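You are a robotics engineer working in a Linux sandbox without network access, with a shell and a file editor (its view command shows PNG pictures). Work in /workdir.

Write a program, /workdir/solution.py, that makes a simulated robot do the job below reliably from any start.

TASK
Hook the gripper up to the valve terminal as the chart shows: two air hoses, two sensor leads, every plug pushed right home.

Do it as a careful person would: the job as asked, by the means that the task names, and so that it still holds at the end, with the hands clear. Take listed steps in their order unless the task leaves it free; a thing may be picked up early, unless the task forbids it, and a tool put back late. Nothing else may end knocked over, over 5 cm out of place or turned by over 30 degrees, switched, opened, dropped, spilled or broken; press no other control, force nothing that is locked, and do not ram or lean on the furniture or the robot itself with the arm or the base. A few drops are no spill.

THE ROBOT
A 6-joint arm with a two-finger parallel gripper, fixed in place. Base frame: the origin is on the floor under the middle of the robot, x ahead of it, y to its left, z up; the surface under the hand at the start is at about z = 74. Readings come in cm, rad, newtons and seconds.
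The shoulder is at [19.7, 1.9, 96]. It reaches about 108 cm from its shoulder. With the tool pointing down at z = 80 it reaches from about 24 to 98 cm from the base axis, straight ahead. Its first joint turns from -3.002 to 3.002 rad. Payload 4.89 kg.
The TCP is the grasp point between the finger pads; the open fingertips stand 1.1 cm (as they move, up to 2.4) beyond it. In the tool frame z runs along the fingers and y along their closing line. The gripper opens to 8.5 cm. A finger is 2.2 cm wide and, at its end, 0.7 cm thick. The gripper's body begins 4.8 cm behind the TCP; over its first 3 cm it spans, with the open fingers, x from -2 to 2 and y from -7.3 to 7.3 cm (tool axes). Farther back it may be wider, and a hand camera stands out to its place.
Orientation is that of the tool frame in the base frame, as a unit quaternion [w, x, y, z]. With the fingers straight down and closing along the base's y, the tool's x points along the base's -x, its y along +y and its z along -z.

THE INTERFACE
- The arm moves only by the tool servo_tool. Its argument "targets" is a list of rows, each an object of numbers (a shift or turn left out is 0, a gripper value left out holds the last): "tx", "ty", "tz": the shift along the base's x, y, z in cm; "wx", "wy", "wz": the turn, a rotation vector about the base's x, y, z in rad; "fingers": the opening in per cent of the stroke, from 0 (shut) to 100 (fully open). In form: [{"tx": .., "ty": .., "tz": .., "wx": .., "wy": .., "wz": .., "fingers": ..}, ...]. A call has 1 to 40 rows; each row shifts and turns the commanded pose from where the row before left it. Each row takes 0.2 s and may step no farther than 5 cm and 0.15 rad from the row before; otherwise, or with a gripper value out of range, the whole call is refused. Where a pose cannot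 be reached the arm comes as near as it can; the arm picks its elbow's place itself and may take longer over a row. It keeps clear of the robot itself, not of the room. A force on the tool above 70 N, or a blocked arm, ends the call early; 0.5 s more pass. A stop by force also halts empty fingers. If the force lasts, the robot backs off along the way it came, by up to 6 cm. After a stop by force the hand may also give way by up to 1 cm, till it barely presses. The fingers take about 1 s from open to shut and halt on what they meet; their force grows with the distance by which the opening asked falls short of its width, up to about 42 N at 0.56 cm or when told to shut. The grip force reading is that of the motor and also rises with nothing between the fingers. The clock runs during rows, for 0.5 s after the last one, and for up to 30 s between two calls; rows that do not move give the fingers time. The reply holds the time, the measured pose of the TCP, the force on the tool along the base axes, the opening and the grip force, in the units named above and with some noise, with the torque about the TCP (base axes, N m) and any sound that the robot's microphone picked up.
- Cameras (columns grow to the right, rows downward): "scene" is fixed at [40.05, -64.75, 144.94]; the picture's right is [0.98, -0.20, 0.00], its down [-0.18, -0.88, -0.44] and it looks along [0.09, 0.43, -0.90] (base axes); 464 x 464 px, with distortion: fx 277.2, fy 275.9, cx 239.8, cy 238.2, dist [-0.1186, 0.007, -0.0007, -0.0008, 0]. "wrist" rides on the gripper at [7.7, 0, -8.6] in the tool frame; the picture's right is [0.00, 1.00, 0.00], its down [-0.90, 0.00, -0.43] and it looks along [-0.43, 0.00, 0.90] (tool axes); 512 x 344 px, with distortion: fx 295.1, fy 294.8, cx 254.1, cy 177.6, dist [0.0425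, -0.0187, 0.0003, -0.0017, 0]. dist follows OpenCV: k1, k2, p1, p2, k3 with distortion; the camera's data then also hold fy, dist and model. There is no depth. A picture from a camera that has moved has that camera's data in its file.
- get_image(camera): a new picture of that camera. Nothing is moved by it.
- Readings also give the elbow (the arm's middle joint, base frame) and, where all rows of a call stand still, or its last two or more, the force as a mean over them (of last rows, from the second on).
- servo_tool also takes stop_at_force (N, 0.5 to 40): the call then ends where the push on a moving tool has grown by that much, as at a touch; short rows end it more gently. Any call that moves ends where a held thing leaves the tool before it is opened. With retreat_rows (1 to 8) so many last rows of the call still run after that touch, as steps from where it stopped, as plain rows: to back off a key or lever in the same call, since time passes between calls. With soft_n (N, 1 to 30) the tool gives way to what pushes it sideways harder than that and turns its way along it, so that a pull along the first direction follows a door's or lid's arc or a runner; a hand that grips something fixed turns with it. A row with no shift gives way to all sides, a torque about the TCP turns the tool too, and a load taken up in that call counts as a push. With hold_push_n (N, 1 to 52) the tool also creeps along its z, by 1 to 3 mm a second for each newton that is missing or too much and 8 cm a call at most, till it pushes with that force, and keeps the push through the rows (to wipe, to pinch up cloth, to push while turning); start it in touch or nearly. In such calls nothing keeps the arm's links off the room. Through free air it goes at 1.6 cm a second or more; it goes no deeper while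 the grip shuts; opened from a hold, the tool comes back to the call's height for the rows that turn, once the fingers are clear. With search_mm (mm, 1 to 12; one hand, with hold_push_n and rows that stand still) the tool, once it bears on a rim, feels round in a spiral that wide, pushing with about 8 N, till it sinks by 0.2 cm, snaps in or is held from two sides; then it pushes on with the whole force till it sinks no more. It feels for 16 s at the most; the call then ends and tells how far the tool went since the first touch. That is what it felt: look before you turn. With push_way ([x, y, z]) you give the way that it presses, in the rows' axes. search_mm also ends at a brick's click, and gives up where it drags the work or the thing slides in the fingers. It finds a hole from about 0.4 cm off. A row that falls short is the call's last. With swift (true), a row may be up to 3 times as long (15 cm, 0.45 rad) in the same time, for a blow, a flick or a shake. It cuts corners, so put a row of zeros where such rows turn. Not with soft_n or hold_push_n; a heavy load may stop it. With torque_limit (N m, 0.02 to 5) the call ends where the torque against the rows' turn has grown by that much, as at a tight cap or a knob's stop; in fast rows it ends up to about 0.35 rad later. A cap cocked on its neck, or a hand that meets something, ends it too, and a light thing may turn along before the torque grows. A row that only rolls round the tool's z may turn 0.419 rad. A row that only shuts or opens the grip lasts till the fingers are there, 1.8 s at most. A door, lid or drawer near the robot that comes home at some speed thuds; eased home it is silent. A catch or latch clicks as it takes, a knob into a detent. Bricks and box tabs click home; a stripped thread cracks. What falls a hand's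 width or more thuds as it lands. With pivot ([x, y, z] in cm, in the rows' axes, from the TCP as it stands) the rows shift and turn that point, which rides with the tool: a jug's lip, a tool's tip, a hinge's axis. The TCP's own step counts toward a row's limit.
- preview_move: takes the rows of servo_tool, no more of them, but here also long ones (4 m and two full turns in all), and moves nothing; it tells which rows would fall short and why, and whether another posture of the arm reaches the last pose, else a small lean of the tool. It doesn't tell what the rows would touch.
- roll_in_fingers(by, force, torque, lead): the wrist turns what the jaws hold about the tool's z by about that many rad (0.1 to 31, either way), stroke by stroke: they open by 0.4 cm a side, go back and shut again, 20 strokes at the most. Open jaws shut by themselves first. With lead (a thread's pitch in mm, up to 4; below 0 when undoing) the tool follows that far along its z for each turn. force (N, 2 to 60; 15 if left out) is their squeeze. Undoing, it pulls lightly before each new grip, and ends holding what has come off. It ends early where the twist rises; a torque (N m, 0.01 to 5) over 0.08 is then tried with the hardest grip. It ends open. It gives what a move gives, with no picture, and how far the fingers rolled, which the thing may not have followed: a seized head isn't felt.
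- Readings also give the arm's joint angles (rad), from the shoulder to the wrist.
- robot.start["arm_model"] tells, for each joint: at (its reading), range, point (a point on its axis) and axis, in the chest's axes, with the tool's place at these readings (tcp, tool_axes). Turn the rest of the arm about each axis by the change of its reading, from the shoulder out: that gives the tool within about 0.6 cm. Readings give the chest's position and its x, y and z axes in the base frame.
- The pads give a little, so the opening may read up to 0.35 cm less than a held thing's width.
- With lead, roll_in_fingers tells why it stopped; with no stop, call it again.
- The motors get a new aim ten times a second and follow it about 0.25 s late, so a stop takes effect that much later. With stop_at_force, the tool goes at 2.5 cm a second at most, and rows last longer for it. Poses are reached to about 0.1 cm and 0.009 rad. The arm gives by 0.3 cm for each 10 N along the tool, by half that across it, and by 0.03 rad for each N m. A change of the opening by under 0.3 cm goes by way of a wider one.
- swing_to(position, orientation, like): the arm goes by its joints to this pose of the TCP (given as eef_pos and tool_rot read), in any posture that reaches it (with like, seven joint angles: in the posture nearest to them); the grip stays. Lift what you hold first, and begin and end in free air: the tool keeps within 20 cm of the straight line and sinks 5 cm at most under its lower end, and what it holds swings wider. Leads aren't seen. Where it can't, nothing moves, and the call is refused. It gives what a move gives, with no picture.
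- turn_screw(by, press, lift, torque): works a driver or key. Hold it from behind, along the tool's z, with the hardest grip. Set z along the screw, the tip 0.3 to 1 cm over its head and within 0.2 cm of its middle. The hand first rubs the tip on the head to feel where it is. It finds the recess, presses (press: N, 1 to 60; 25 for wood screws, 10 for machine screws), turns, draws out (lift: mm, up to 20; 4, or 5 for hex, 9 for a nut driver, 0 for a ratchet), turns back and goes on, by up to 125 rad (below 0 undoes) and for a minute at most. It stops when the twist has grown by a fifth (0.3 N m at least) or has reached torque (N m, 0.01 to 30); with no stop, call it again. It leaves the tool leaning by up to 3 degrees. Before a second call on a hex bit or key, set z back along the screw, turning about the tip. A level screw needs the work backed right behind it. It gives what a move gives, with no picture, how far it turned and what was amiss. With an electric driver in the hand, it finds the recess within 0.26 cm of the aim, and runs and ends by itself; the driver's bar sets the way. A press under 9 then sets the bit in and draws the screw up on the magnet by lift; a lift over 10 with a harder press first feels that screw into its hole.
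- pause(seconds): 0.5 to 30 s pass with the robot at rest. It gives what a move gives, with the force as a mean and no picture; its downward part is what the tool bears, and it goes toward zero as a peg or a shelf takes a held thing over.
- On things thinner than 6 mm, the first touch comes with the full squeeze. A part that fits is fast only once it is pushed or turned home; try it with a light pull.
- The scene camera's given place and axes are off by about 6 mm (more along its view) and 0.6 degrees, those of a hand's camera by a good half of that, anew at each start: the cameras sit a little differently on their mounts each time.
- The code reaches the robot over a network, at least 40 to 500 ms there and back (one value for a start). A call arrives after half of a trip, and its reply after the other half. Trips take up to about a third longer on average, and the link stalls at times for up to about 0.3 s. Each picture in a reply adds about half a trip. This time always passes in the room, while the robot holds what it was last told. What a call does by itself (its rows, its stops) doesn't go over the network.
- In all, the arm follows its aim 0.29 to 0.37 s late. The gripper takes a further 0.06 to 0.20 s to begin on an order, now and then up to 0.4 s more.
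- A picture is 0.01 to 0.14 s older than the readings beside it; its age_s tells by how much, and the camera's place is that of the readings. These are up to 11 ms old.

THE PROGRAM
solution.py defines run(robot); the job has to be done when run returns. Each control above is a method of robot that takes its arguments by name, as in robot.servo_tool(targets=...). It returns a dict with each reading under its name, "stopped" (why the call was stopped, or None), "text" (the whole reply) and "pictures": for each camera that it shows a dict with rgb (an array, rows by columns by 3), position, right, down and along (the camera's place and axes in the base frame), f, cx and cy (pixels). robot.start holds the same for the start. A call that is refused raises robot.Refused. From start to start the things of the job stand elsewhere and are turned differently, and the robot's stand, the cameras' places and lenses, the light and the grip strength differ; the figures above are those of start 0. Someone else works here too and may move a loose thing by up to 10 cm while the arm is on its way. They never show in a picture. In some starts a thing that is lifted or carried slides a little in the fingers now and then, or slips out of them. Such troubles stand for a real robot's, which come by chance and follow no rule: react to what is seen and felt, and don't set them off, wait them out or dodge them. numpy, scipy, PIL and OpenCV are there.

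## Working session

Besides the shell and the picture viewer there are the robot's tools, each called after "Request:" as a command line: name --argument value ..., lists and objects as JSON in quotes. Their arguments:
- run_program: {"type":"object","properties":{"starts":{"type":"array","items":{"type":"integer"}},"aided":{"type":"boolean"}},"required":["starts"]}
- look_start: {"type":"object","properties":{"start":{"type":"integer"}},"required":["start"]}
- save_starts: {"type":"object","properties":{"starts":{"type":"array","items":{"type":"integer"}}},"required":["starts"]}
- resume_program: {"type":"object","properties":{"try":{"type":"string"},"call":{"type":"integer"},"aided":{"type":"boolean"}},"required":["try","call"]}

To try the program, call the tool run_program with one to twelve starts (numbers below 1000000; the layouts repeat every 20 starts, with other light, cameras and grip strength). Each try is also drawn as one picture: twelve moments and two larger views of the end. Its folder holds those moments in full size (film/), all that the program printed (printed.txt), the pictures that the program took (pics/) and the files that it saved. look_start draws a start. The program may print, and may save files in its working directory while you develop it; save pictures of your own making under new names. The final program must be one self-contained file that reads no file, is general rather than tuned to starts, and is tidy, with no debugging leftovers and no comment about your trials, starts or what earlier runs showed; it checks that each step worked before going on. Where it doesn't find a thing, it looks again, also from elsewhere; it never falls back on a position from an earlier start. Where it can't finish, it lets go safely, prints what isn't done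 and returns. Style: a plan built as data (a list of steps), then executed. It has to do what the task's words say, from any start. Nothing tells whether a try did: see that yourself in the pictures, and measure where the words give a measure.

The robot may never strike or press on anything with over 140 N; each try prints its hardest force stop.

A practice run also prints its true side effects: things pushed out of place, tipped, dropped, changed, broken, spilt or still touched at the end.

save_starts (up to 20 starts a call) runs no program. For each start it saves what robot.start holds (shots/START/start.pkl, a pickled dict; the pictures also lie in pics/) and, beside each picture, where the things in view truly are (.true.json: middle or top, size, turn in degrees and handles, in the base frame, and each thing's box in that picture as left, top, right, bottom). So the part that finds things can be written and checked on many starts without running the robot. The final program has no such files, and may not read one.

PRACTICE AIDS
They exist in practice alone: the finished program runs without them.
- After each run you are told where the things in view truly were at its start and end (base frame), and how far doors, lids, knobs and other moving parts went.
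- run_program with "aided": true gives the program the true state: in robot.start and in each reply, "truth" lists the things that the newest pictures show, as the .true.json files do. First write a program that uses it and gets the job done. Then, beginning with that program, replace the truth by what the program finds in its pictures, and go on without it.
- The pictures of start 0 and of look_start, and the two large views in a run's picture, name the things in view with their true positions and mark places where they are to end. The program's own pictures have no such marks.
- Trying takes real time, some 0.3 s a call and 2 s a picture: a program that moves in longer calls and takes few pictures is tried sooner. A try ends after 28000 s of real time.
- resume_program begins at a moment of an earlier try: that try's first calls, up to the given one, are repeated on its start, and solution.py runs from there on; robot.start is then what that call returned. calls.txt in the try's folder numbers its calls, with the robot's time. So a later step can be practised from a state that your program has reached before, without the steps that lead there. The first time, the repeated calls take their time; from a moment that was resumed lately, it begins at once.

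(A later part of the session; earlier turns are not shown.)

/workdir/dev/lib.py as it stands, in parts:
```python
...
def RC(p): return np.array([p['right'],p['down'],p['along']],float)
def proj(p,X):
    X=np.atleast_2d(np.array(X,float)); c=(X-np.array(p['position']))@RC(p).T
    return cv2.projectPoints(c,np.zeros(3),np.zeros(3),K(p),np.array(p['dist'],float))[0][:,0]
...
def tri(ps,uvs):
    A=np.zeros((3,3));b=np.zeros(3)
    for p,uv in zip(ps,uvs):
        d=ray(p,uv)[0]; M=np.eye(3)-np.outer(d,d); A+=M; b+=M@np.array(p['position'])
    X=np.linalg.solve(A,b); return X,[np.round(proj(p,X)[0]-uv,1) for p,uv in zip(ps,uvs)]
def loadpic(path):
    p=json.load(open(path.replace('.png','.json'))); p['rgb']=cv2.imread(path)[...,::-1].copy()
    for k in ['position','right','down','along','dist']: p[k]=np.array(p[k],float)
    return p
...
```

Request:
run_program --starts '[0]'

```text
start 0: the program ran to its end; ended at 39 s after 32 calls; force stops 0; side effects: none; picture: runs/003_start0/film.png
truly, at the start (base frame, cm): yellow sensor lead middle [59.4, -18.4, 74.3]; yellow plug middle [72.4, -23.4, 74.6], turned -121.0 degrees; yellow plug middle [69.9, -27.5, 74.6], turned -121.0 degrees; blue air hose middle [38.5, -17.7, 74.3]; blue plug middle [50.2, -20.5, 74.7], turned -115.0 degrees; blue plug middle [48.2, -24.9, 74.7], turned -115.0 degrees; red air hose middle [21.6, -38.1, 74.3]; red plug middle [33.4, -39.5, 74.7], turned -108.0 degrees; red plug middle [31.9, -44.1, 74.7], turned -108.0 degrees; green sensor lead middle [23.6, -52.9, 74.3]; green plug middle [30.0, -65.4, 74.6], turned -163.0 degrees; green plug middle [25.4, -66.8, 74.6], turned -163.0 degrees
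truly, at the end (base frame, cm): yellow sensor lead middle [59.4, -18.4, 74.3]; yellow plug middle [72.4, -23.4, 74.6], turned -121.0 degrees; yellow plug middle [69.9, -27.5, 74.6], turned -121.0 degrees; blue air hose middle [38.5, -17.7, 74.3]; blue plug middle [50.2, -20.5, 74.7], turned -115.0 degrees; blue plug middle [48.2, -24.9, 74.7], turned -115.0 degrees; red air hose middle [21.6, -38.1, 74.3]; red plug middle [33.4, -39.5, 74.7], turned -108.0 degrees; red plug middle [31.9, -44.1, 74.7], turned -108.0 degrees; green sensor lead middle [23.6, -52.9, 74.3]; green plug middle [30.0, -65.4, 74.6], turned -163.0 degrees; green plug middle [25.4, -66.8, 74.6], turned -163.0 degrees; knurled screw middle [-1.8, -83.8, 76.5], turned -135.0 degrees; t-nut middle [-8.5, -75.0, 75.4], turned -49.0 degrees; screw holder middle [-5.3, -87.3, 75.1], turned -135.0 degrees
'taken', 'pictures']
t: 26.8
eef_pos: [33.45, -41.54, 90.16]
tool_rot: [0.0, 0.707, 0.707, 0.001]
force: [0.0, 0.0, 0.6]
mean force: [0.0, 0.8, 0.23]
wrist_torque: [0.01, 0.02, 0.01]
grip_width: 8.48
grip_force: 0.1
joint angles: [-1.26, 0.157, 0.0, 2.059, 2.215, 1.569, 0.311]
elbow: [8.74, -6.1, 138.08]
joints allow a turn about the tool's z of: [2.618, -3.316]
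chest position: [0.01, -0.01, 96.0]
chest axes: [[1.0, 0.0, 0.0], [0.0, 1.0, 0.0], [0.0, 0.0, 1.0]] []
t: 29.4
eef_pos: [28.09, -65.87, 81.83]
tool_rot: [0.001, 0.595, 0.803, -0.001]
force: [0.5, -0.1, -0.7]
mean force: [0.13, -0.84, 0.08]
wrist_torque: [0.0, 0.04, 0.02]
grip_width: 8.48
grip_force: 0.0
joint angles: [-1.442, 0.674, 0.0, 1.532, 2.21, 1.571, -0.166]
elbow: [10.02, -25.98, 129.1]
joints allow a turn about the tool's z of: [3.142, -2.793]
chest position: [0.01, -0.01, 96.0]
chest axes: [[1.0, 0.0, 0.0], [0.0, 1.0, 0.0], [0.0, 0.0, 1.0]] []
PIC taken ['stopped', 'text', 'taken', 'pictures']
t: 30.9
eef_pos: [27.92, -66.15, 78.11]
tool_rot: [0.0, 0.596, 0.803, 0.002]
force: [0.1, -0.1, -0.9]
mean force: [0.3, -0.18, -0.22]
wrist_torque: [0.0, 0.04, -0.02]
grip_width: 8.48
grip_force: 0.0
joint angles: [-1.445, 0.733, 0.0, 1.536, 2.267, 1.567, -0.169]
elbow: [10.39, -28.29, 127.63]
joints allow a turn about the tool's z of: [3.142, -2.793]
chest position: [0.01, -0.01, 96.0]
chest axes: [[1.0, 0.0, 0.0], [0.0, 1.0, 0.0], [0.0, 0.0, 1.0]] []
PIC taken ['stopped', 'text', 'taken', 'pictures']
t: 34.6
eef_pos: [27.93, -66.03, 77.9]
tool_rot: [0.046, 0.951, 0.257, -0.167]
force: [0.0, -0.5, -0.5]
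mean force: [0.12, -0.04, 0.16]
wrist_torque: [0.01, 0.0, 0.02]
grip_width: 8.48
grip_force: 0.1
joint angles: [-1.328, 0.752, 0.0, 1.593, 2.449, 1.906, 1.269]
elbow: [13.77, -28.0, 127.0]
joints allow a turn about the tool's z of: [1.745, -4.189]
chest position: [0.01, -0.01, 96.0]
chest axes: [[1.0, 0.0, 0.0], [0.0, 1.0, 0.0], [0.0, 0.0, 1.0]] []
PIC taken ['stopped', 'text', 'taken', 'pictures']
t: 38.4
eef_pos: [28.17, -65.93, 89.99]
tool_rot: [0.002, 0.596, 0.803, -0.003]
force: [-0.3, -0.4, 0.7]
mean force: [0.2, -0.16, 0.36]
wrist_torque: [0.0, -0.06, -0.01]
grip_width: 0.01
grip_force: 28.4
joint angles: [-1.44, 0.572, 0.0, 1.464, 2.044, 1.571, -0.164]
elbow: [9.76, -22.67, 131.77]
joints allow a turn about the tool's z of: [3.142, -2.793]
chest position: [0.01, -0.01, 96.0]
chest axes: [[1.0, 0.0, 0.0], [0.0, 1.0, 0.0], [0.0, 0.0, 1.0]] []
PIC taken ['stopped', 'text', 'taken', 'pictures']
```

```bash
cd /workdir; ls runs/003_start0 runs/003_start0/*/; head -20 runs/003_start0/calls.txt; cat > dev/mont.py <<'EOF'
import sys,cv2,numpy as np
def mont(paths,out,cols=3,scale=1.0):
    ims=[]
    for p in paths:
        im=cv2.imread(p) if isinstance(p,str) else p
        if scale!=1: im=cv2.resize(im,None,fx=scale,fy=scale,interpolation=cv2.INTER_CUBIC if scale>1 else cv2.INTER_AREA)
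        if isinstance(p,str): cv2.putText(im,p.split('/')[-1][:12],(3,14),0,.5,(255,255,255),1)
        ims.append(im)
    h=max(i.shape[0] for i in ims);w=max(i.shape[1] for i in ims)
    rows=(len(ims)+cols-1)//cols
    o=np.zeros((rows*h,cols*w,3),np.uint8)
    for k,i in enumerate(ims): o[k//cols*h:k//cols*h+i.shape[0],k%cols*w:k%cols*w+i.shape[1]]=i
    cv2.imwrite(out,o)
if __name__=='__main__': mont(sys.argv[4:],sys.argv[1],int(sys.argv[2]),float(sys.argv[3]))
EOF
ls runs/003_start0/pics/*wrist.png | head -9 | tail -8 | xargs python3 dev/mont.py v/a.png 3 1.25;  ls runs/003_start0/pics/*wrist.png | tail -7 | xargs python3 dev/mont.py v/b.png 3 1.25
```

```text
runs/003_start0:
calls.txt
film
film.png
pics
printed.txt
solution.py

runs/003_start0/film/:
00_0s.png
01_7s.png
02_7s.png
03_13s.png
04_20s.png
05_25s.png
06_25s.png
07_31s.png
08_38s.png
09_39s.png
10_39s.png
11_39s.png

runs/003_start0/pics/:
000_scene.json
000_scene.png
000_wrist.json
000_wrist.png
002_wrist.json
002_wrist.png
004_wrist.json
004_wrist.png
007_wrist.json
007_wrist.png
009_wrist.json
009_wrist.png
011_wrist.json
011_wrist.png
014_wrist.json
014_wrist.png
016_wrist.json
016_wrist.png
018_wrist.json
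018_wrist.png
021_wrist.json
021_wrist.png
023_wrist.json
023_wrist.png
026_wrist.json
026_wrist.png
029_wrist.json
029_wrist.png
032_wrist.json
032_wrist.png
034_wrist.json
034_wrist.png
037_wrist.json
037_wrist.png
038_scene.json
038_scene.png
1 2.4 s servo_tool
2 2.5 s get_image
3 4.9 s servo_tool
4 5.0 s get_image
5 7.2 s servo_tool
6 7.3 s get_image
7 8.9 s servo_tool
8 9.1 s get_image
9 11.1 s servo_tool
10 11.2 s get_image
11 13.4 s servo_tool
12 13.5 s get_image
13 15.1 s servo_tool
14 15.2 s get_image
15 17.3 s servo_tool
16 17.4 s get_image
17 19.6 s servo_tool
18 19.7 s get_image
19 21.1 s servo_tool
20 21.2 s get_image
```

View /workdir/v/a.png

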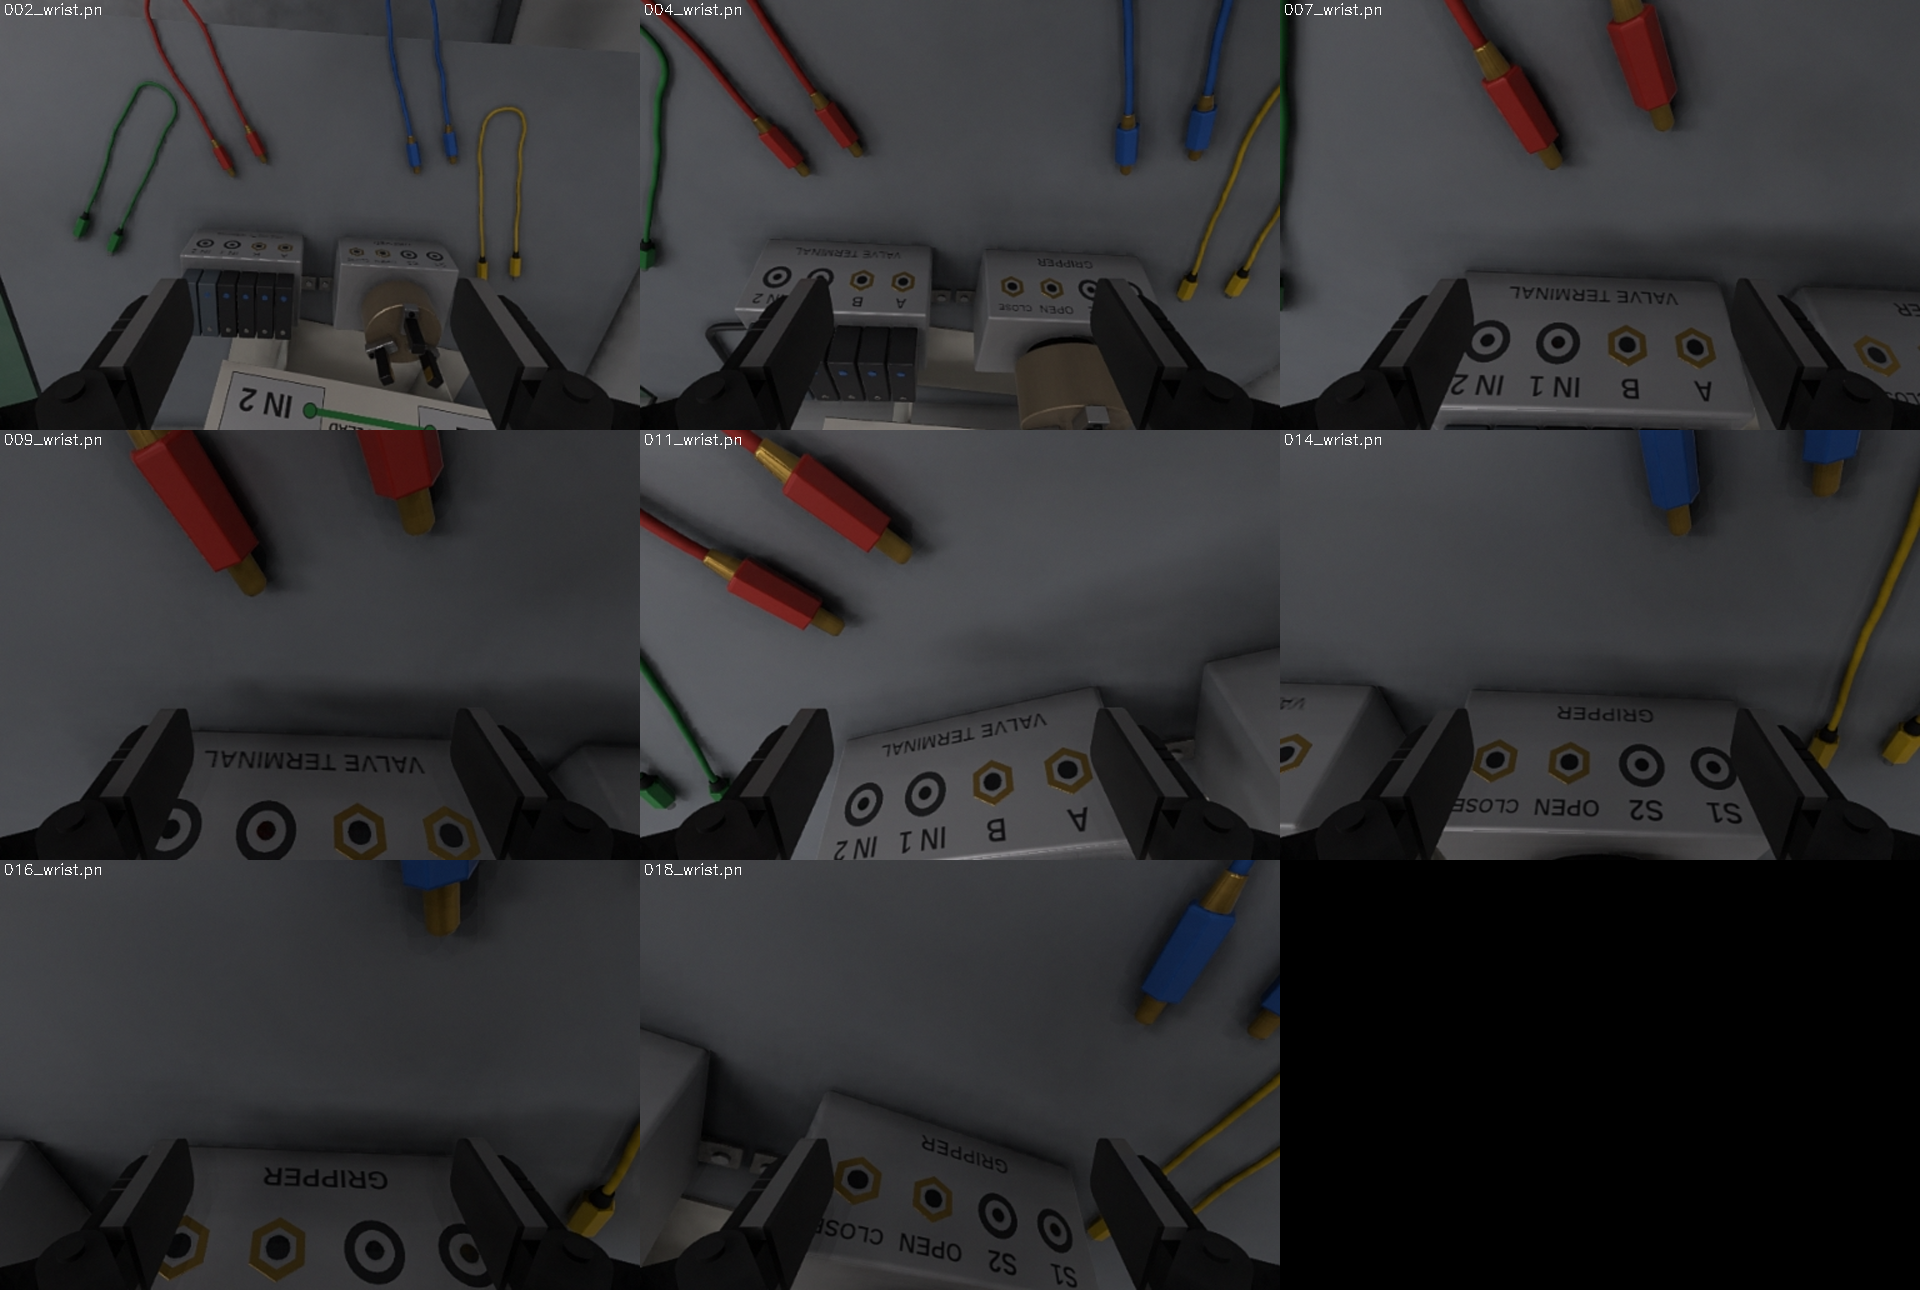

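View /workdir/v/b.png

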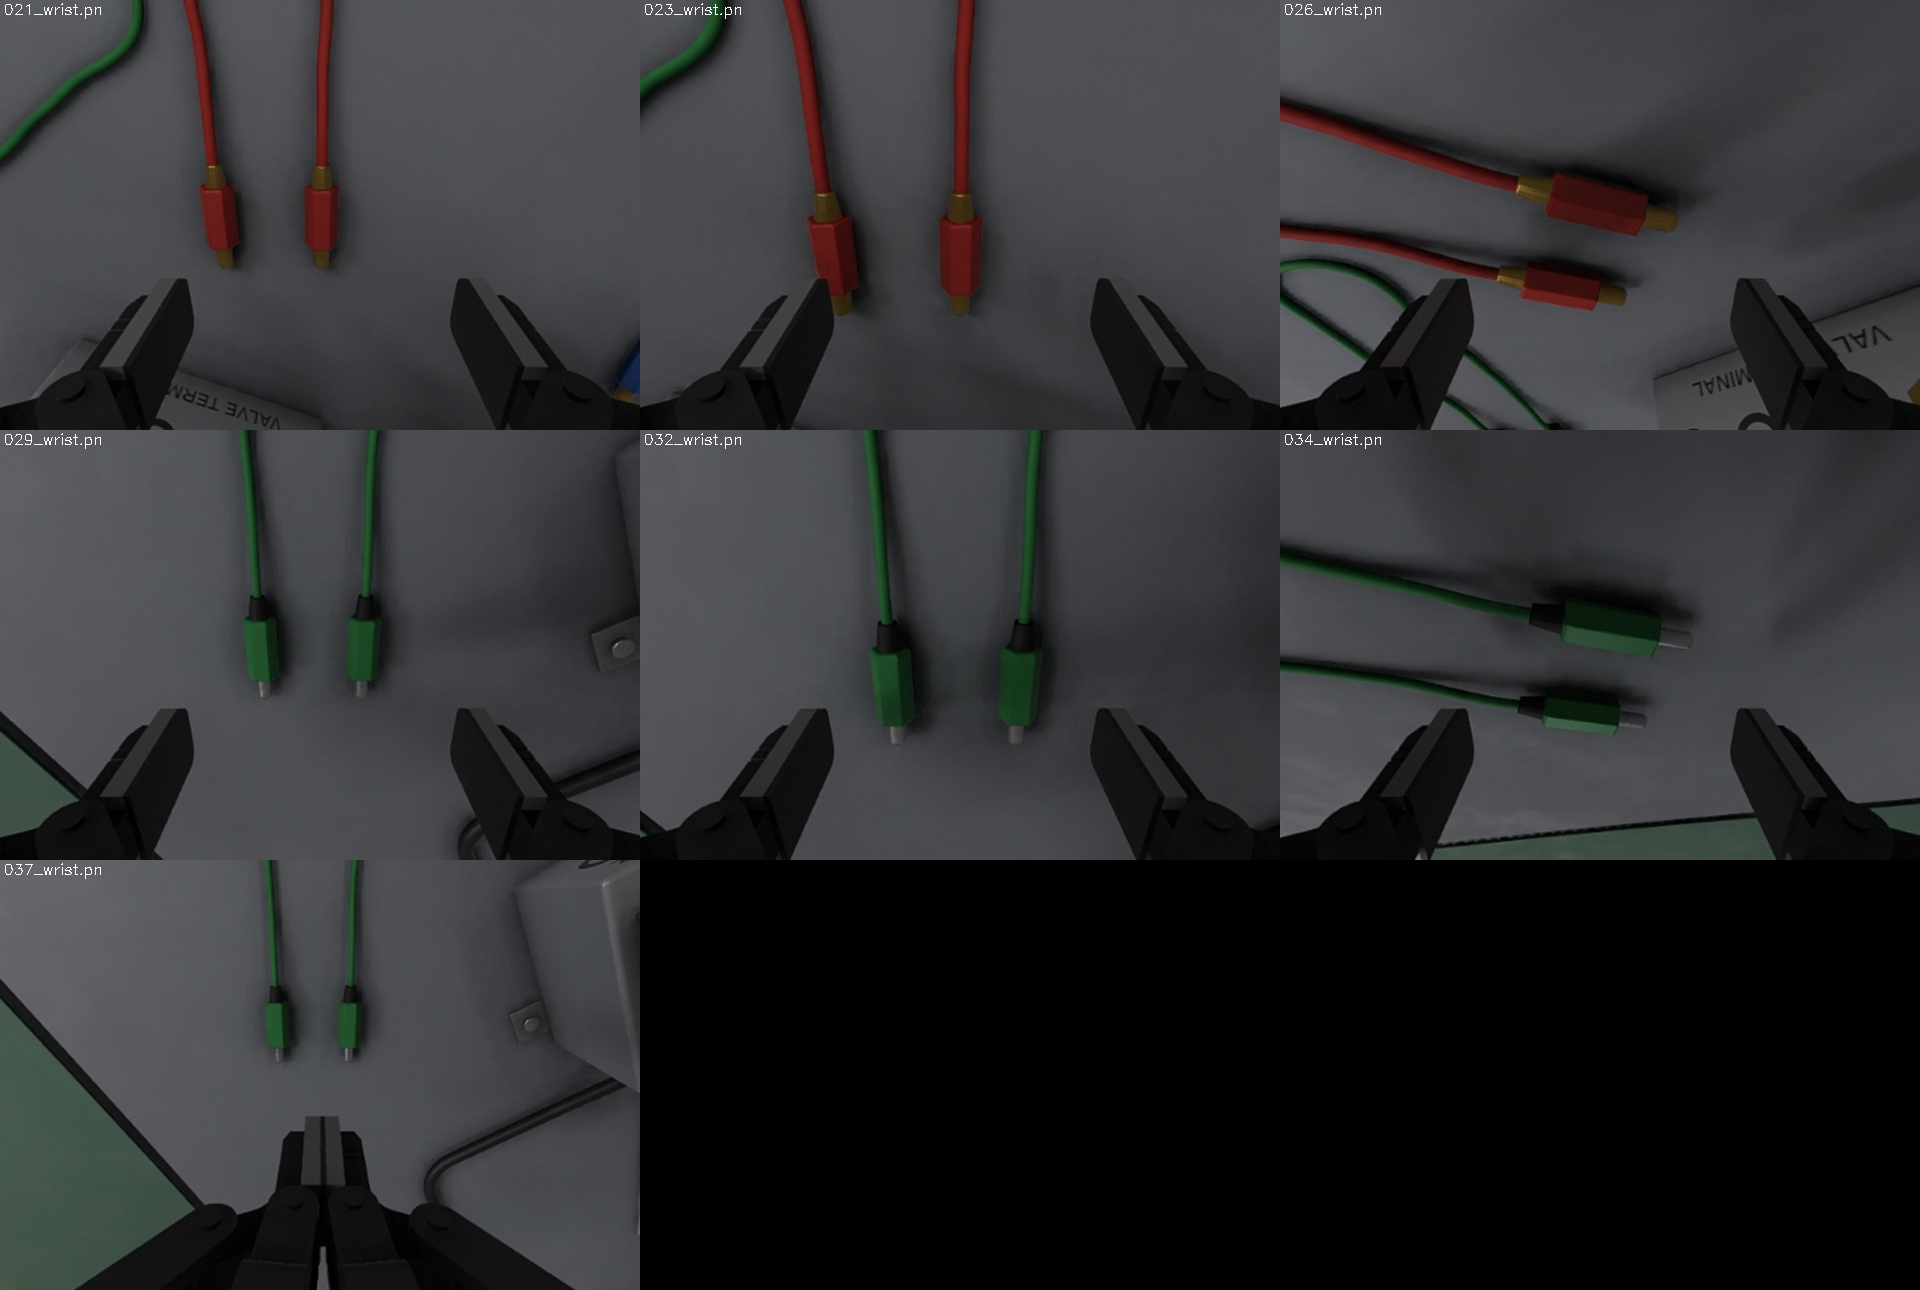

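```bash
cd /workdir/dev; cat > m1.py <<'EOF'
from lib import *
from scipy.optimize import least_squares
D='/workdir/runs/003_start0/pics/'
P={k:loadpic(D+f'{k:03d}_wrist.png') for k in [2,4,7,9,11,14,16,18]}
obs={'IN2':{2:(205,243),4:(776-640,277),7:(1488-1280,341),11:(863-640,803-430)},
'IN1':{2:(232,244),7:(1558-1280,342),9:(266,830-430),11:(925-640,793-430)},
'B':{2:(258,246),4:(862-640,280),7:(1627-1280,344),9:(359,832-430),11:(993-640,781-430)},
'A':{2:(285,247),4:(903-640,282),7:(1695-1280,347),9:(451,835-430),11:(1067-640,769-430)},
'CLOSE':{2:(356,251),4:(1012-640,286),7:(1877-1280,355),14:(1494-1280,760-430),18:(857-640,1180-860)},
'OPEN':{2:(383,253),4:(1052-640,288),14:(1569-1280,762-430),16:(278,1248-860),18:(933-640,1198-860)},
'S2':{2:(409,255),14:(1641-1280,765-430),16:(374,1250-860),18:(998-640,1215-860)},
'S1':{2:(435,256),14:(1714-1280,767-430),18:(1055-640,1230-860)}}
def refine(p,uv):
    g=cv2.cvtColor(p['rgb'],cv2.COLOR_RGB2GRAY).astype(float)
    r=max(2.0,0.45*295/np.linalg.norm(np.array(p['position'])[2]-78)*0.6)
    uv=np.array(uv)
    for i in range(5):
        Y,X=np.mgrid[:344,:512]; m=(X-uv[0])**2+(Y-uv[1])**2<r*r
        w=np.clip(np.percentile(g[m],85)-g,0,None)*m
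        uv=np.array([(w*X).sum(),(w*Y).sum()])/w.sum()
    return uv
O={n:{k:(np.array(uv)+.5)/1.25-.5 for k,uv in o.items()} for n,o in obs.items()}
X0={}
for n,o in O.items():
    X,e=tri([P[k] for k in o],list(o.values())); X0[n]=X; print(n,X.round(2),e)
def cam(p,x):
    q=dict(p); R=RC(p); q['position']=p['position']+x[:3]@R; R2=Rot.from_rotvec(x[3:6]).as_matrix()@R
    q['right'],q['down'],q['along']=R2; return q
def res(x):
    r=[]
    for i,(n,o) in enumerate(O.items()):
        for k,uv in o.items(): r+=list(proj(cam(P[k],x),x[6+3*i:9+3*i])[0]-uv)
    return np.r_[r,x[:3]/.3*.5,x[3:6]/.006*.5]
s=least_squares(res,np.r_[np.zeros(6),np.concatenate(list(X0.values()))])
print(s.x[:6],np.std(s.fun)); X=s.x[6:].reshape(-1,3); print(X.round(2)); print(np.linalg.norm(np.diff(X,axis=0),axis=1))
print(np.sqrt(np.diag(np.linalg.inv(s.jac.T@s.jac)))[:9]*.5)
# rectified faces
outs=[]
for idx,ks in [(slice(0,4),[4,7,9,11]),(slice(4,8),[4,14,16,18])]:
    Q=X[idx]; c=Q.mean(0); l=Q[3]-Q[0]; l[2]=0; l/=np.linalg.norm(l); print(c,np.degrees(np.arctan2(l[1],l[0]))-90)
    for k in ks:
        V,U=np.mgrid[:400,:640]; W=c-l*((U.ravel()-320)/40)[:,None]+np.array([0,0,1])*((180-V.ravel())/40)[:,None]
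        m=proj(cam(P[k],s.x),W).astype(np.float32).reshape(400,640,2)
        im=cv2.remap(P[k]['rgb'],m[...,0],m[...,1],cv2.INTER_CUBIC)[...,::-1]; im=cv2.convertScaleAbs(im,alpha=2)
        for u in range(0,640,40): cv2.line(im,(u,0),(u,6),(0,255,255))
        for v in range(20,400,40): cv2.line(im,(0,v),(6,v),(0,255,255))
        outs.append(im)
from mont import mont
mont([outs[i] for i in [0,1,3,4,5,7]],'/workdir/v/a.png',3)
EOF
python3 m1.py
```

```text
IN2 [ 38.06 -52.79  78.4 ] [array([-0.2,  0.2]), array([ 0.6, -0. ]), array([ 0.7, -0.7]), array([-1.2,  0.6])]
IN1 [ 40.56 -50.25  78.38] [array([-0.4,  0.4]), array([ 1.3, -0.3]), array([ 1.4, -0. ]), array([-1.5, -0.5])]
B [ 43.16 -47.82  78.31] [array([-0. ,  0.4]), array([-0.4,  0. ]), array([ 0.8, -0.2]), array([ 1.3, -0.6]), array([-1.2, -0.3])]
A [ 45.66 -45.23  78.36] [array([-0.5,  0.6]), array([-0.3, -0.3]), array([ 1.1, -0.3]), array([ 1.6, -0.4]), array([-0.3, -0.3])]
CLOSE [ 52.48 -38.3   78.41] [array([-0.6,  0.4]), array([-0.4,  0.2]), array([ 1. , -0.4]), array([-0.3, -0.3]), array([ 2.4, -0. ])]
OPEN [ 55.09 -35.74  78.38] [array([-1.1,  0.1]), array([-0.4,  0. ]), array([ 0.6, -0.3]), array([ 0.6, -0. ]), array([2.7, 0.8])]
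S2 [ 57.72 -33.28  78.33] [array([-1.3,  0.2]), array([ 1.1, -0.5]), array([1.3, 0.3]), array([1.4, 0.6])]
S1 [ 60.31 -30.68  78.3 ] [array([-1. ,  0.5]), array([ 1. , -0.5]), array([1.8, 0.1])]
[ 0.02667375  0.31117749 -0.08101632  0.00211967  0.00414988 -0.00058421] 0.26298954051204343
[[ 38.16 -53.09  78.68]
 [ 40.71 -50.56  78.65]
 [ 43.29 -48.06  78.61]
 [ 45.75 -45.47  78.66]
 [ 52.66 -38.55  78.68]
 [ 55.27 -36.    78.64]
 [ 57.81 -33.48  78.63]
 [ 60.39 -30.91  78.62]]
[3.59207035 3.59091645 3.57956019 9.77313211 3.64889384 3.58101391
 3.64463478]
[0.06296985 0.13925363 0.12139973 0.00134532 0.00078347 0.00161266
 0.06824543 0.09175767 0.16469496]
[ 41.97707496 -49.29398759  78.64965571] -44.87471602836063
[ 56.53221858 -34.73371738  78.64247013] -45.336715028462145
```

View /workdir/v/a.png

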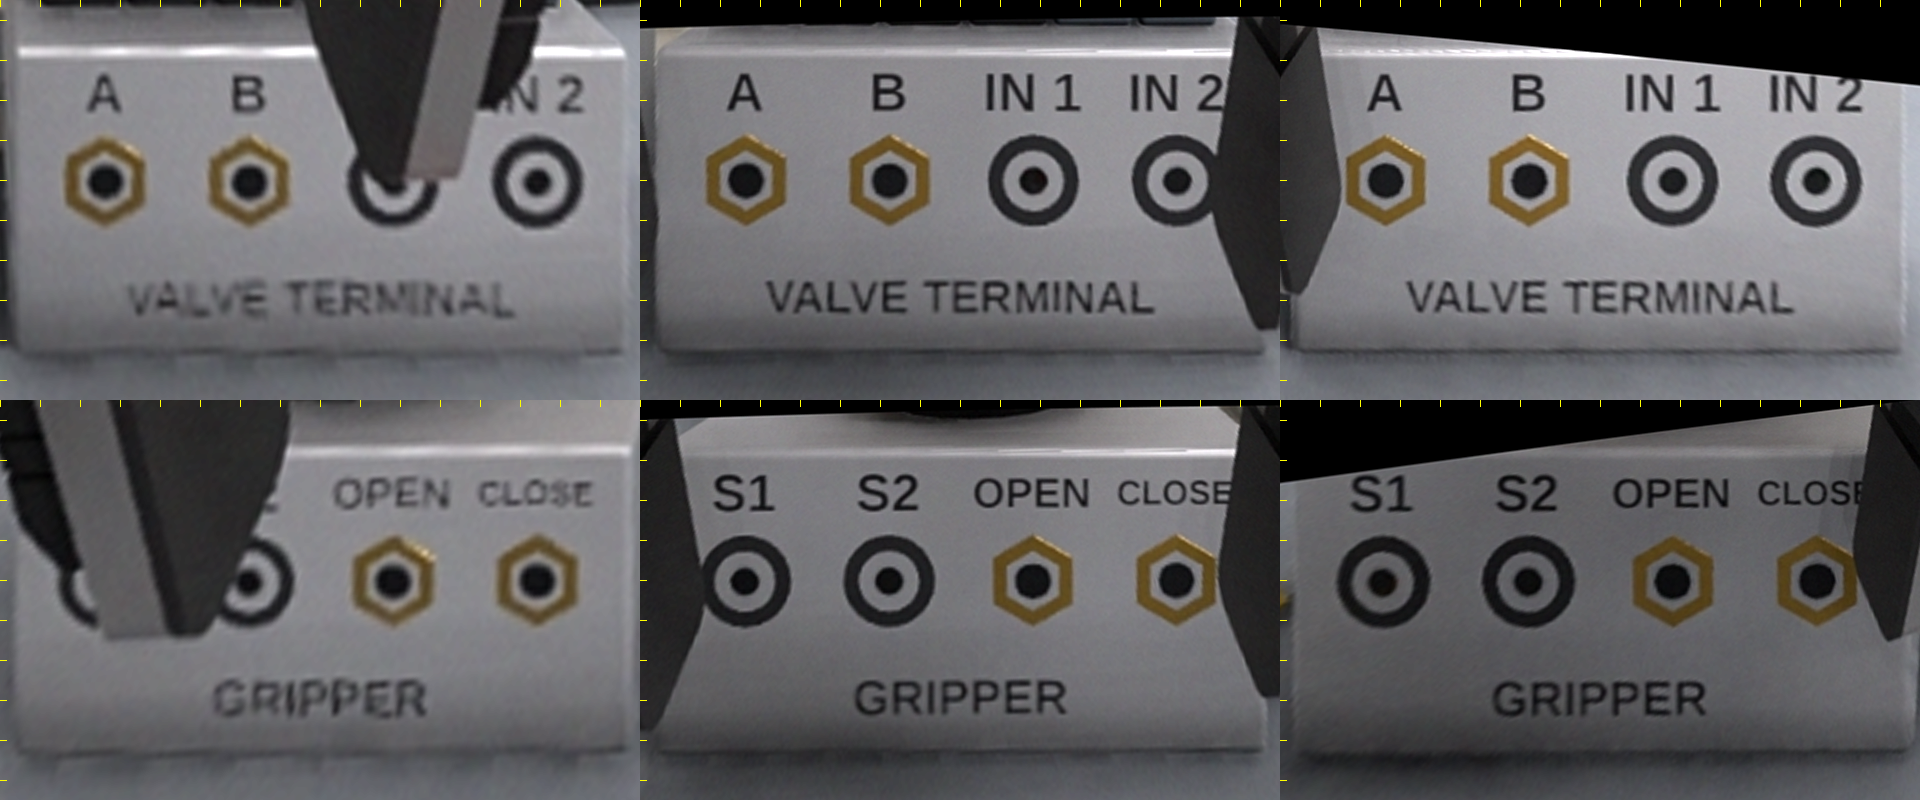

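```bash
cd /workdir/dev; cat > m2.py <<'EOF'
from lib import *
from mont import mont
D='/workdir/runs/003_start0/pics/'
x=np.array([ 0.02667375,0.31117749,-0.08101632,0.00211967,0.00414988,-0.00058421])
def cam(p,x):
    q=dict(p); R=RC(p); q['position']=p['position']+x[:3]@R; R2=Rot.from_rotvec(x[3:6]).as_matrix()@R
    q['right'],q['down'],q['along']=R2; return q
outs=[]
for c,h,ks in [((33.4,-39.5,74.7),-18,[23,26,11]),((30,-65.4,74.65),-73,[32,34]),((25.4,-66.8,74.65),-73,[34])]:
    a=np.array([np.cos(np.radians(h)),np.sin(np.radians(h)),0]); l=np.array([-a[1],a[0],0])
    for k in ks:
        p=cam(loadpic(D+f'{k:03d}_wrist.png'),x)
        V,U=np.mgrid[:300,:800]; W=np.array(c)+a*((U.ravel()-400)/100)[:,None]+l*((150-V.ravel())/100)[:,None]
        m=proj(p,W).astype(np.float32).reshape(300,800,2)
        im=cv2.convertScaleAbs(cv2.remap(p['rgb'],m[...,0],m[...,1],cv2.INTER_CUBIC)[...,::-1],alpha=2)
        for u in range(0,800,50): cv2.line(im,(u,0),(u,8 if u%100 else 20),(0,255,255))
        for v in range(0,300,50): cv2.line(im,(0,v),(8,v),(0,255,255))
        outs.append(im)
mont(outs,'/workdir/v/a.png',2)
EOF
python3 m2.py
cd /workdir; cat > solution.py <<'EOF'
import numpy as np, pickle
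from scipy.spatial.transform import Rotation as Rot
def pose(h,t):
    h,t=np.radians(h),np.radians(t)
    R=np.array([[-np.cos(t),0,np.sin(t)],[0,1,0],[-np.sin(t),0,-np.cos(t)]])
    return Rot.from_euler('z',h).as_matrix()@R
def run(robot):
    st={'r':robot.start}
    def cur():
        q=st['r']['tool_rot']; return np.array(st['r']['eef_pos']),Rot.from_quat([q[1],q[2],q[3],q[0]]).as_matrix()
    def go(p,R,f=None,step=4,still=2,**kw):
        p0,R0=cur(); d=np.array(p)-p0; w=Rot.from_matrix(R@R0.T).as_rotvec()
        n=int(max(np.linalg.norm(d)/step,np.linalg.norm(w)/.12))+1
        row=dict(zip(['tx','ty','tz','wx','wy','wz'],map(float,np.r_[d,w]/n)))
        if f is not None: row['fingers']=f
        r=st['r']=robot.servo_tool(targets=[row]*n+[{}]*still,**kw)
        p1,R1=cur()
        print(r['t'],'d',d.round(2),'err',(p1-p).round(2),np.degrees(Rot.from_matrix(R1@R.T).as_rotvec()).round(2),r['eef_pos'],r['force'],r['grip_width'],r['stopped'])
    P=np.array([43,-35,80.])
    go(P,pose(-45,0),16.5)
    for i in range(4): go(P,pose(-45,0))
    for i in range(2):
        st['r']=robot.pause(seconds=1); print(st['r']['eef_pos'],st['r']['tool_rot'])
    for i in range(3): go(P+[0,0,-1],pose(-45,0),still=0)
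    for f,t in [(16.5,0),(35,0),(100,0),(16.5,15),(16.5,10)]:
        go(P+[0,0,-2.5],pose(-45,t),f,still=5)
        robot.get_image(camera='wrist')
        go(P+[0,0,-5.5],pose(-45,t),step=.15,still=0,stop_at_force=3)
        print(st['r']['text'])
        st['r']=robot.pause(seconds=.5); print(st['r']['eef_pos'],st['r']['force'])
        go(P+[0,0,-2.5],pose(-45,t))
EOF
```

```text
(no output)
```

View /workdir/v/a.png

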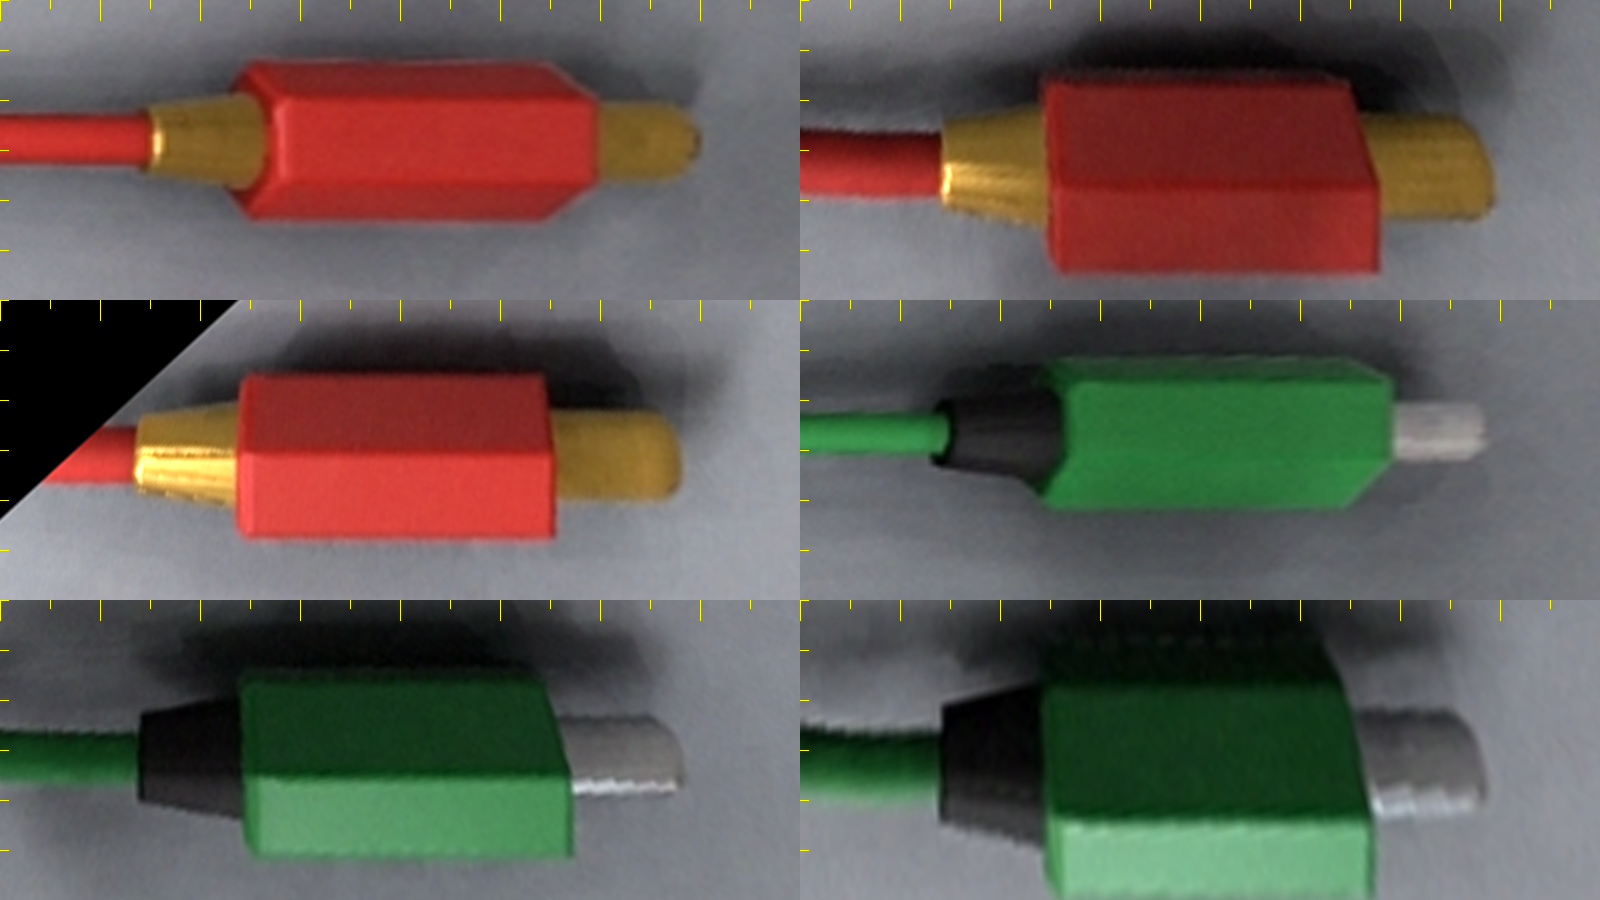

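Request:
run_program --starts '[0]'

```text
start 0: the program ran to its end; ended at 53 s after 35 calls; force stops 0; side effects: none; picture: runs/004_start0/film.png
truly, at the start (base frame, cm): yellow sensor lead middle [59.4, -18.4, 74.3]; yellow plug middle [72.4, -23.4, 74.6], turned -121.0 degrees; yellow plug middle [69.9, -27.5, 74.6], turned -121.0 degrees; blue air hose middle [38.5, -17.7, 74.3]; blue plug middle [50.2, -20.5, 74.7], turned -115.0 degrees; blue plug middle [48.2, -24.9, 74.7], turned -115.0 degrees; red air hose middle [21.6, -38.1, 74.3]; red plug middle [33.4, -39.5, 74.7], turned -108.0 degrees; red plug middle [31.9, -44.1, 74.7], turned -108.0 degrees; green sensor lead middle [23.6, -52.9, 74.3]; green plug middle [30.0, -65.4, 74.6], turned -163.0 degrees; green plug middle [25.4, -66.8, 74.6], turned -163.0 degrees
truly, at the end (base frame, cm): yellow sensor lead middle [59.4, -18.4, 74.3]; yellow plug middle [72.4, -23.4, 74.6], turned -121.0 degrees; yellow plug middle [69.9, -27.5, 74.6], turned -121.0 degrees; blue air hose middle [38.5, -17.7, 74.3]; blue plug middle [50.2, -20.5, 74.7], turned -115.0 degrees; blue plug middle [48.2, -24.9, 74.7], turned -115.0 degrees; red air hose middle [21.6, -38.1, 74.3]; red plug middle [33.4, -39.5, 74.7], turned -108.0 degrees; red plug middle [31.9, -44.1, 74.7], turned -108.0 degrees; green sensor lead middle [23.6, -52.9, 74.3]; green plug middle [30.0, -65.4, 74.6], turned -163.0 degrees; green plug middle [25.4, -66.8, 74.6], turned -163.0 degrees; hook-up chart middle [72.9, -56.5, 92.8], turned -146.0 degrees
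n the tool changed by as much as was asked; the commanded pose now lies on the row's line, as far along as the tool got
[43.02, -34.99, 75.08] [0.0, -0.7, 1.0]
38.3 d [-0.02 -0.01  2.42] err [-0.06  0.13  0.02] [-0.39 -0.34 -0.03] [42.94, -34.87, 77.52] [-0.2, -0.4, -0.5] 8.5 None
40.7 d [ 0.06 -0.13 -0.02] err [ 0.04 -0.09  0.1 ] [0.16 0.13 0.05] [43.04, -35.09, 77.6] [0.0, 0.0, 0.4] 1.42 None
43.1 d [-0.04  0.09 -3.1 ] err [ 0.04 -0.12  2.11] [0.16 0.13 0.05] [43.04, -35.12, 76.61] [0.5, 0.3, 0.4] 1.42 stopped in row 8: the force on the tool changed by as much as was asked; the commanded pose now lies on the row's line, as far along as the tool got
t: 43.1
eef_pos: [43.04, -35.12, 76.61]
tool_rot: [0.119, 0.379, 0.916, -0.049]
force: [0.5, 0.3, 0.4]
wrist_torque: [0.0, 0.01, 0.0]
grip_width: 1.42
grip_force: 0.0
joint angles: [-1.058, 0.459, 0.0, 2.309, 3.018, 1.503, -0.264]
elbow: [15.94, -15.87, 134.02]
joints allow a turn about the tool's z of: [3.316, -2.793]
chest position: [0.01, -0.01, 96.0]
chest axes: [[1.0, 0.0, 0.0], [0.0, 1.0, 0.0], [0.0, 0.0, 1.0]]
stopped in row 8: the force on the tool changed by as much as was asked; the commanded pose now lies on the row's line, as far along as the tool got
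[43.04, -35.12, 76.61] [0.0, -0.2, 0.5]
45.5 d [-0.04  0.12  0.89] err [0.07 0.02 0.05] [0.16 0.13 0.05] [43.07, -34.98, 77.55] [0.6, -0.2, 0.1] 1.42 None
47.5 d [-0.07 -0.02 -0.05] err [-0.05  0.05  0.02] [-0.43 -0.25 -0.  ] [42.95, -34.95, 77.52] [-0.5, -0.1, 0.1] 1.42 None
50.0 d [ 0.05 -0.05 -3.02] err [-0.07  0.05  2.09] [-0.43 -0.25 -0.  ] [42.93, -34.95, 76.59] [-0.4, 0.1, 0.2] 1.42 stopped in row 9: the force on the tool changed by as much as was asked; the commanded pose now lies on the row's line, as far along as the tool got
t: 50.0
eef_pos: [42.93, -34.95, 76.59]
tool_rot: [0.084, 0.381, 0.92, -0.036]
force: [-0.4, 0.1, 0.2]
wrist_torque: [0.06, 0.0, 0.0]
grip_width: 1.42
grip_force: 0.1
joint angles: [-1.047, 0.449, 0.0, 2.267, 2.892, 1.525, -0.258]
elbow: [15.81, -15.48, 134.35]
joints allow a turn about the tool's z of: [3.316, -2.793]
chest position: [0.01, -0.01, 96.0]
chest axes: [[1.0, 0.0, 0.0], [0.0, 1.0, 0.0], [0.0, 0.0, 1.0]]
stopped in row 9: the force on the tool changed by as much as was asked; the commanded pose now lies on the row's line, as far along as the tool got
[42.93, -34.94, 76.59] [0.5, -1.0, 0.7]
52.5 d [ 0.07 -0.06  0.91] err [-0.06  0.04  0.03] [0.1  0.15 0.05] [42.94, -34.96, 77.53] [0.1, -0.1, -0.3] 1.42 None
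```

```bash
cd /workdir; grep -E "^[0-9\[]" runs/004_start0/printed.txt | cut -c1-170
```

```text
3.1 d [ 16.99  12.17 -29.68] err [ 0.15  0.13 -0.05] [ 0.06 -0.15 -0.03] [43.15, -34.87, 79.95] [-0.5, -0.3, 0.1] 1.42 None
4.5 d [-0.15 -0.13  0.05] err [-0.09 -0.03  0.05] [ 0.06 -0.15 -0.03] [42.91, -35.03, 80.05] [0.3, 0.3, 0.2] 1.42 None
5.9 d [ 0.09  0.03 -0.05] err [ 0.    0.04 -0.03] [ 0.03  0.36 -0.03] [43.0, -34.96, 79.97] [0.0, 0.0, -0.2] 1.42 None
7.3 d [ 0.   -0.04  0.03] err [-0.01 -0.06 -0.02] [ 0.06 -0.15 -0.03] [42.99, -35.06, 79.98] [-0.4, 0.5, 0.5] 1.42 None
8.7 d [0.01 0.06 0.02] err [-0.01 -0.06 -0.02] [ 0.06 -0.15 -0.03] [42.99, -35.06, 79.98] [0.7, 0.2, -0.5] 1.42 None
[42.99, -35.06, 79.98] [0.001, 0.383, 0.924, 0.001]
[42.99, -35.06, 79.98] [0.001, 0.383, 0.924, 0.001]
12.9 d [ 0.01  0.06 -0.98] err [0.1  0.1  0.01] [-0.23  0.34  0.08] [43.1, -34.9, 79.01] [0.8, 0.7, -0.6] 1.42 None
13.8 d [-0.1  -0.1  -0.01] err [-0.03 -0.03  0.02] [-0.34 -0.23 -0.03] [42.97, -35.03, 79.02] [-0.1, -0.1, -0.8] 1.42 None
14.8 d [ 0.03  0.03 -0.02] err [-0.03 -0.04  0.01] [ 0.3   0.12 -0.03] [42.97, -35.04, 79.01] [-0.1, 0.0, -0.1] 1.42 None
16.8 d [ 0.03  0.04 -1.51] err [ 0.   -0.06 -0.01] [ 0.3   0.12 -0.03] [43.0, -35.06, 77.49] [0.2, -0.1, 0.3] 1.42 None
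19.4 d [ 0.    0.06 -2.99] err [-0.07  0.02  1.93] [-0.15 -0.06 -0.03] [42.93, -34.98, 76.43] [-0.6, 0.2, 0.4] 1.42 stopped in row 9: the force on the tool changed by as 
[42.93, -34.98, 76.43] [0.7, -0.5, 0.1]
21.9 d [ 0.07 -0.02  1.07] err [ 0.08 -0.03  0.  ] [-0.15 -0.06  0.08] [43.08, -35.03, 77.5] [-0.8, -1.0, -0.3] 1.42 None
23.9 d [-0.08  0.03  0.  ] err [-0.07  0.    0.04] [ 0.26  0.02 -0.03] [42.93, -35.0, 77.54] [0.1, 0.0, 0.0] 3.0 None
26.7 d [ 0.07  0.   -3.04] err [-0.07 -0.02  1.85] [ 0.19  0.17 -0.03] [42.93, -35.02, 76.35] [0.2, 0.0, 0.0] 3.0 stopped in row 11: the force on the tool changed by as m
[42.93, -35.02, 76.35] [0.8, 1.0, 0.1]
29.2 d [0.07 0.02 1.15] err [ 0.01 -0.01  0.04] [-0.27  0.24  0.08] [43.01, -35.01, 77.54] [0.0, 0.8, -0.3] 3.0 None
31.2 d [-0.01  0.01 -0.04] err [0.02 0.   0.04] [ 0.26  0.02 -0.03] [43.02, -35.0, 77.54] [0.3, 0.9, -0.1] 8.5 None
35.9 d [-0.02  0.   -3.04] err [0.03 0.02 0.57] [ 0.19  0.17 -0.03] [43.03, -34.98, 75.07] [0.6, 0.8, 0.4] 8.5 stopped in row 20: the force on the tool changed by as much
[43.02, -34.99, 75.08] [0.0, -0.7, 1.0]
38.3 d [-0.02 -0.01  2.42] err [-0.06  0.13  0.02] [-0.39 -0.34 -0.03] [42.94, -34.87, 77.52] [-0.2, -0.4, -0.5] 8.5 None
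40.7 d [ 0.06 -0.13 -0.02] err [ 0.04 -0.09  0.1 ] [0.16 0.13 0.05] [43.04, -35.09, 77.6] [0.0, 0.0, 0.4] 1.42 None
43.1 d [-0.04  0.09 -3.1 ] err [ 0.04 -0.12  2.11] [0.16 0.13 0.05] [43.04, -35.12, 76.61] [0.5, 0.3, 0.4] 1.42 stopped in row 8: the force on the tool changed by as much
[43.04, -35.12, 76.61] [0.0, -0.2, 0.5]
45.5 d [-0.04  0.12  0.89] err [0.07 0.02 0.05] [0.16 0.13 0.05] [43.07, -34.98, 77.55] [0.6, -0.2, 0.1] 1.42 None
47.5 d [-0.07 -0.02 -0.05] err [-0.05  0.05  0.02] [-0.43 -0.25 -0.  ] [42.95, -34.95, 77.52] [-0.5, -0.1, 0.1] 1.42 None
50.0 d [ 0.05 -0.05 -3.02] err [-0.07  0.05  2.09] [-0.43 -0.25 -0.  ] [42.93, -34.95, 76.59] [-0.4, 0.1, 0.2] 1.42 stopped in row 9: the force on the tool changed by as 
[42.93, -34.94, 76.59] [0.5, -1.0, 0.7]
52.5 d [ 0.07 -0.06  0.91] err [-0.06  0.04  0.03] [0.1  0.15 0.05] [42.94, -34.96, 77.53] [0.1, -0.1, -0.3] 1.42 None
```

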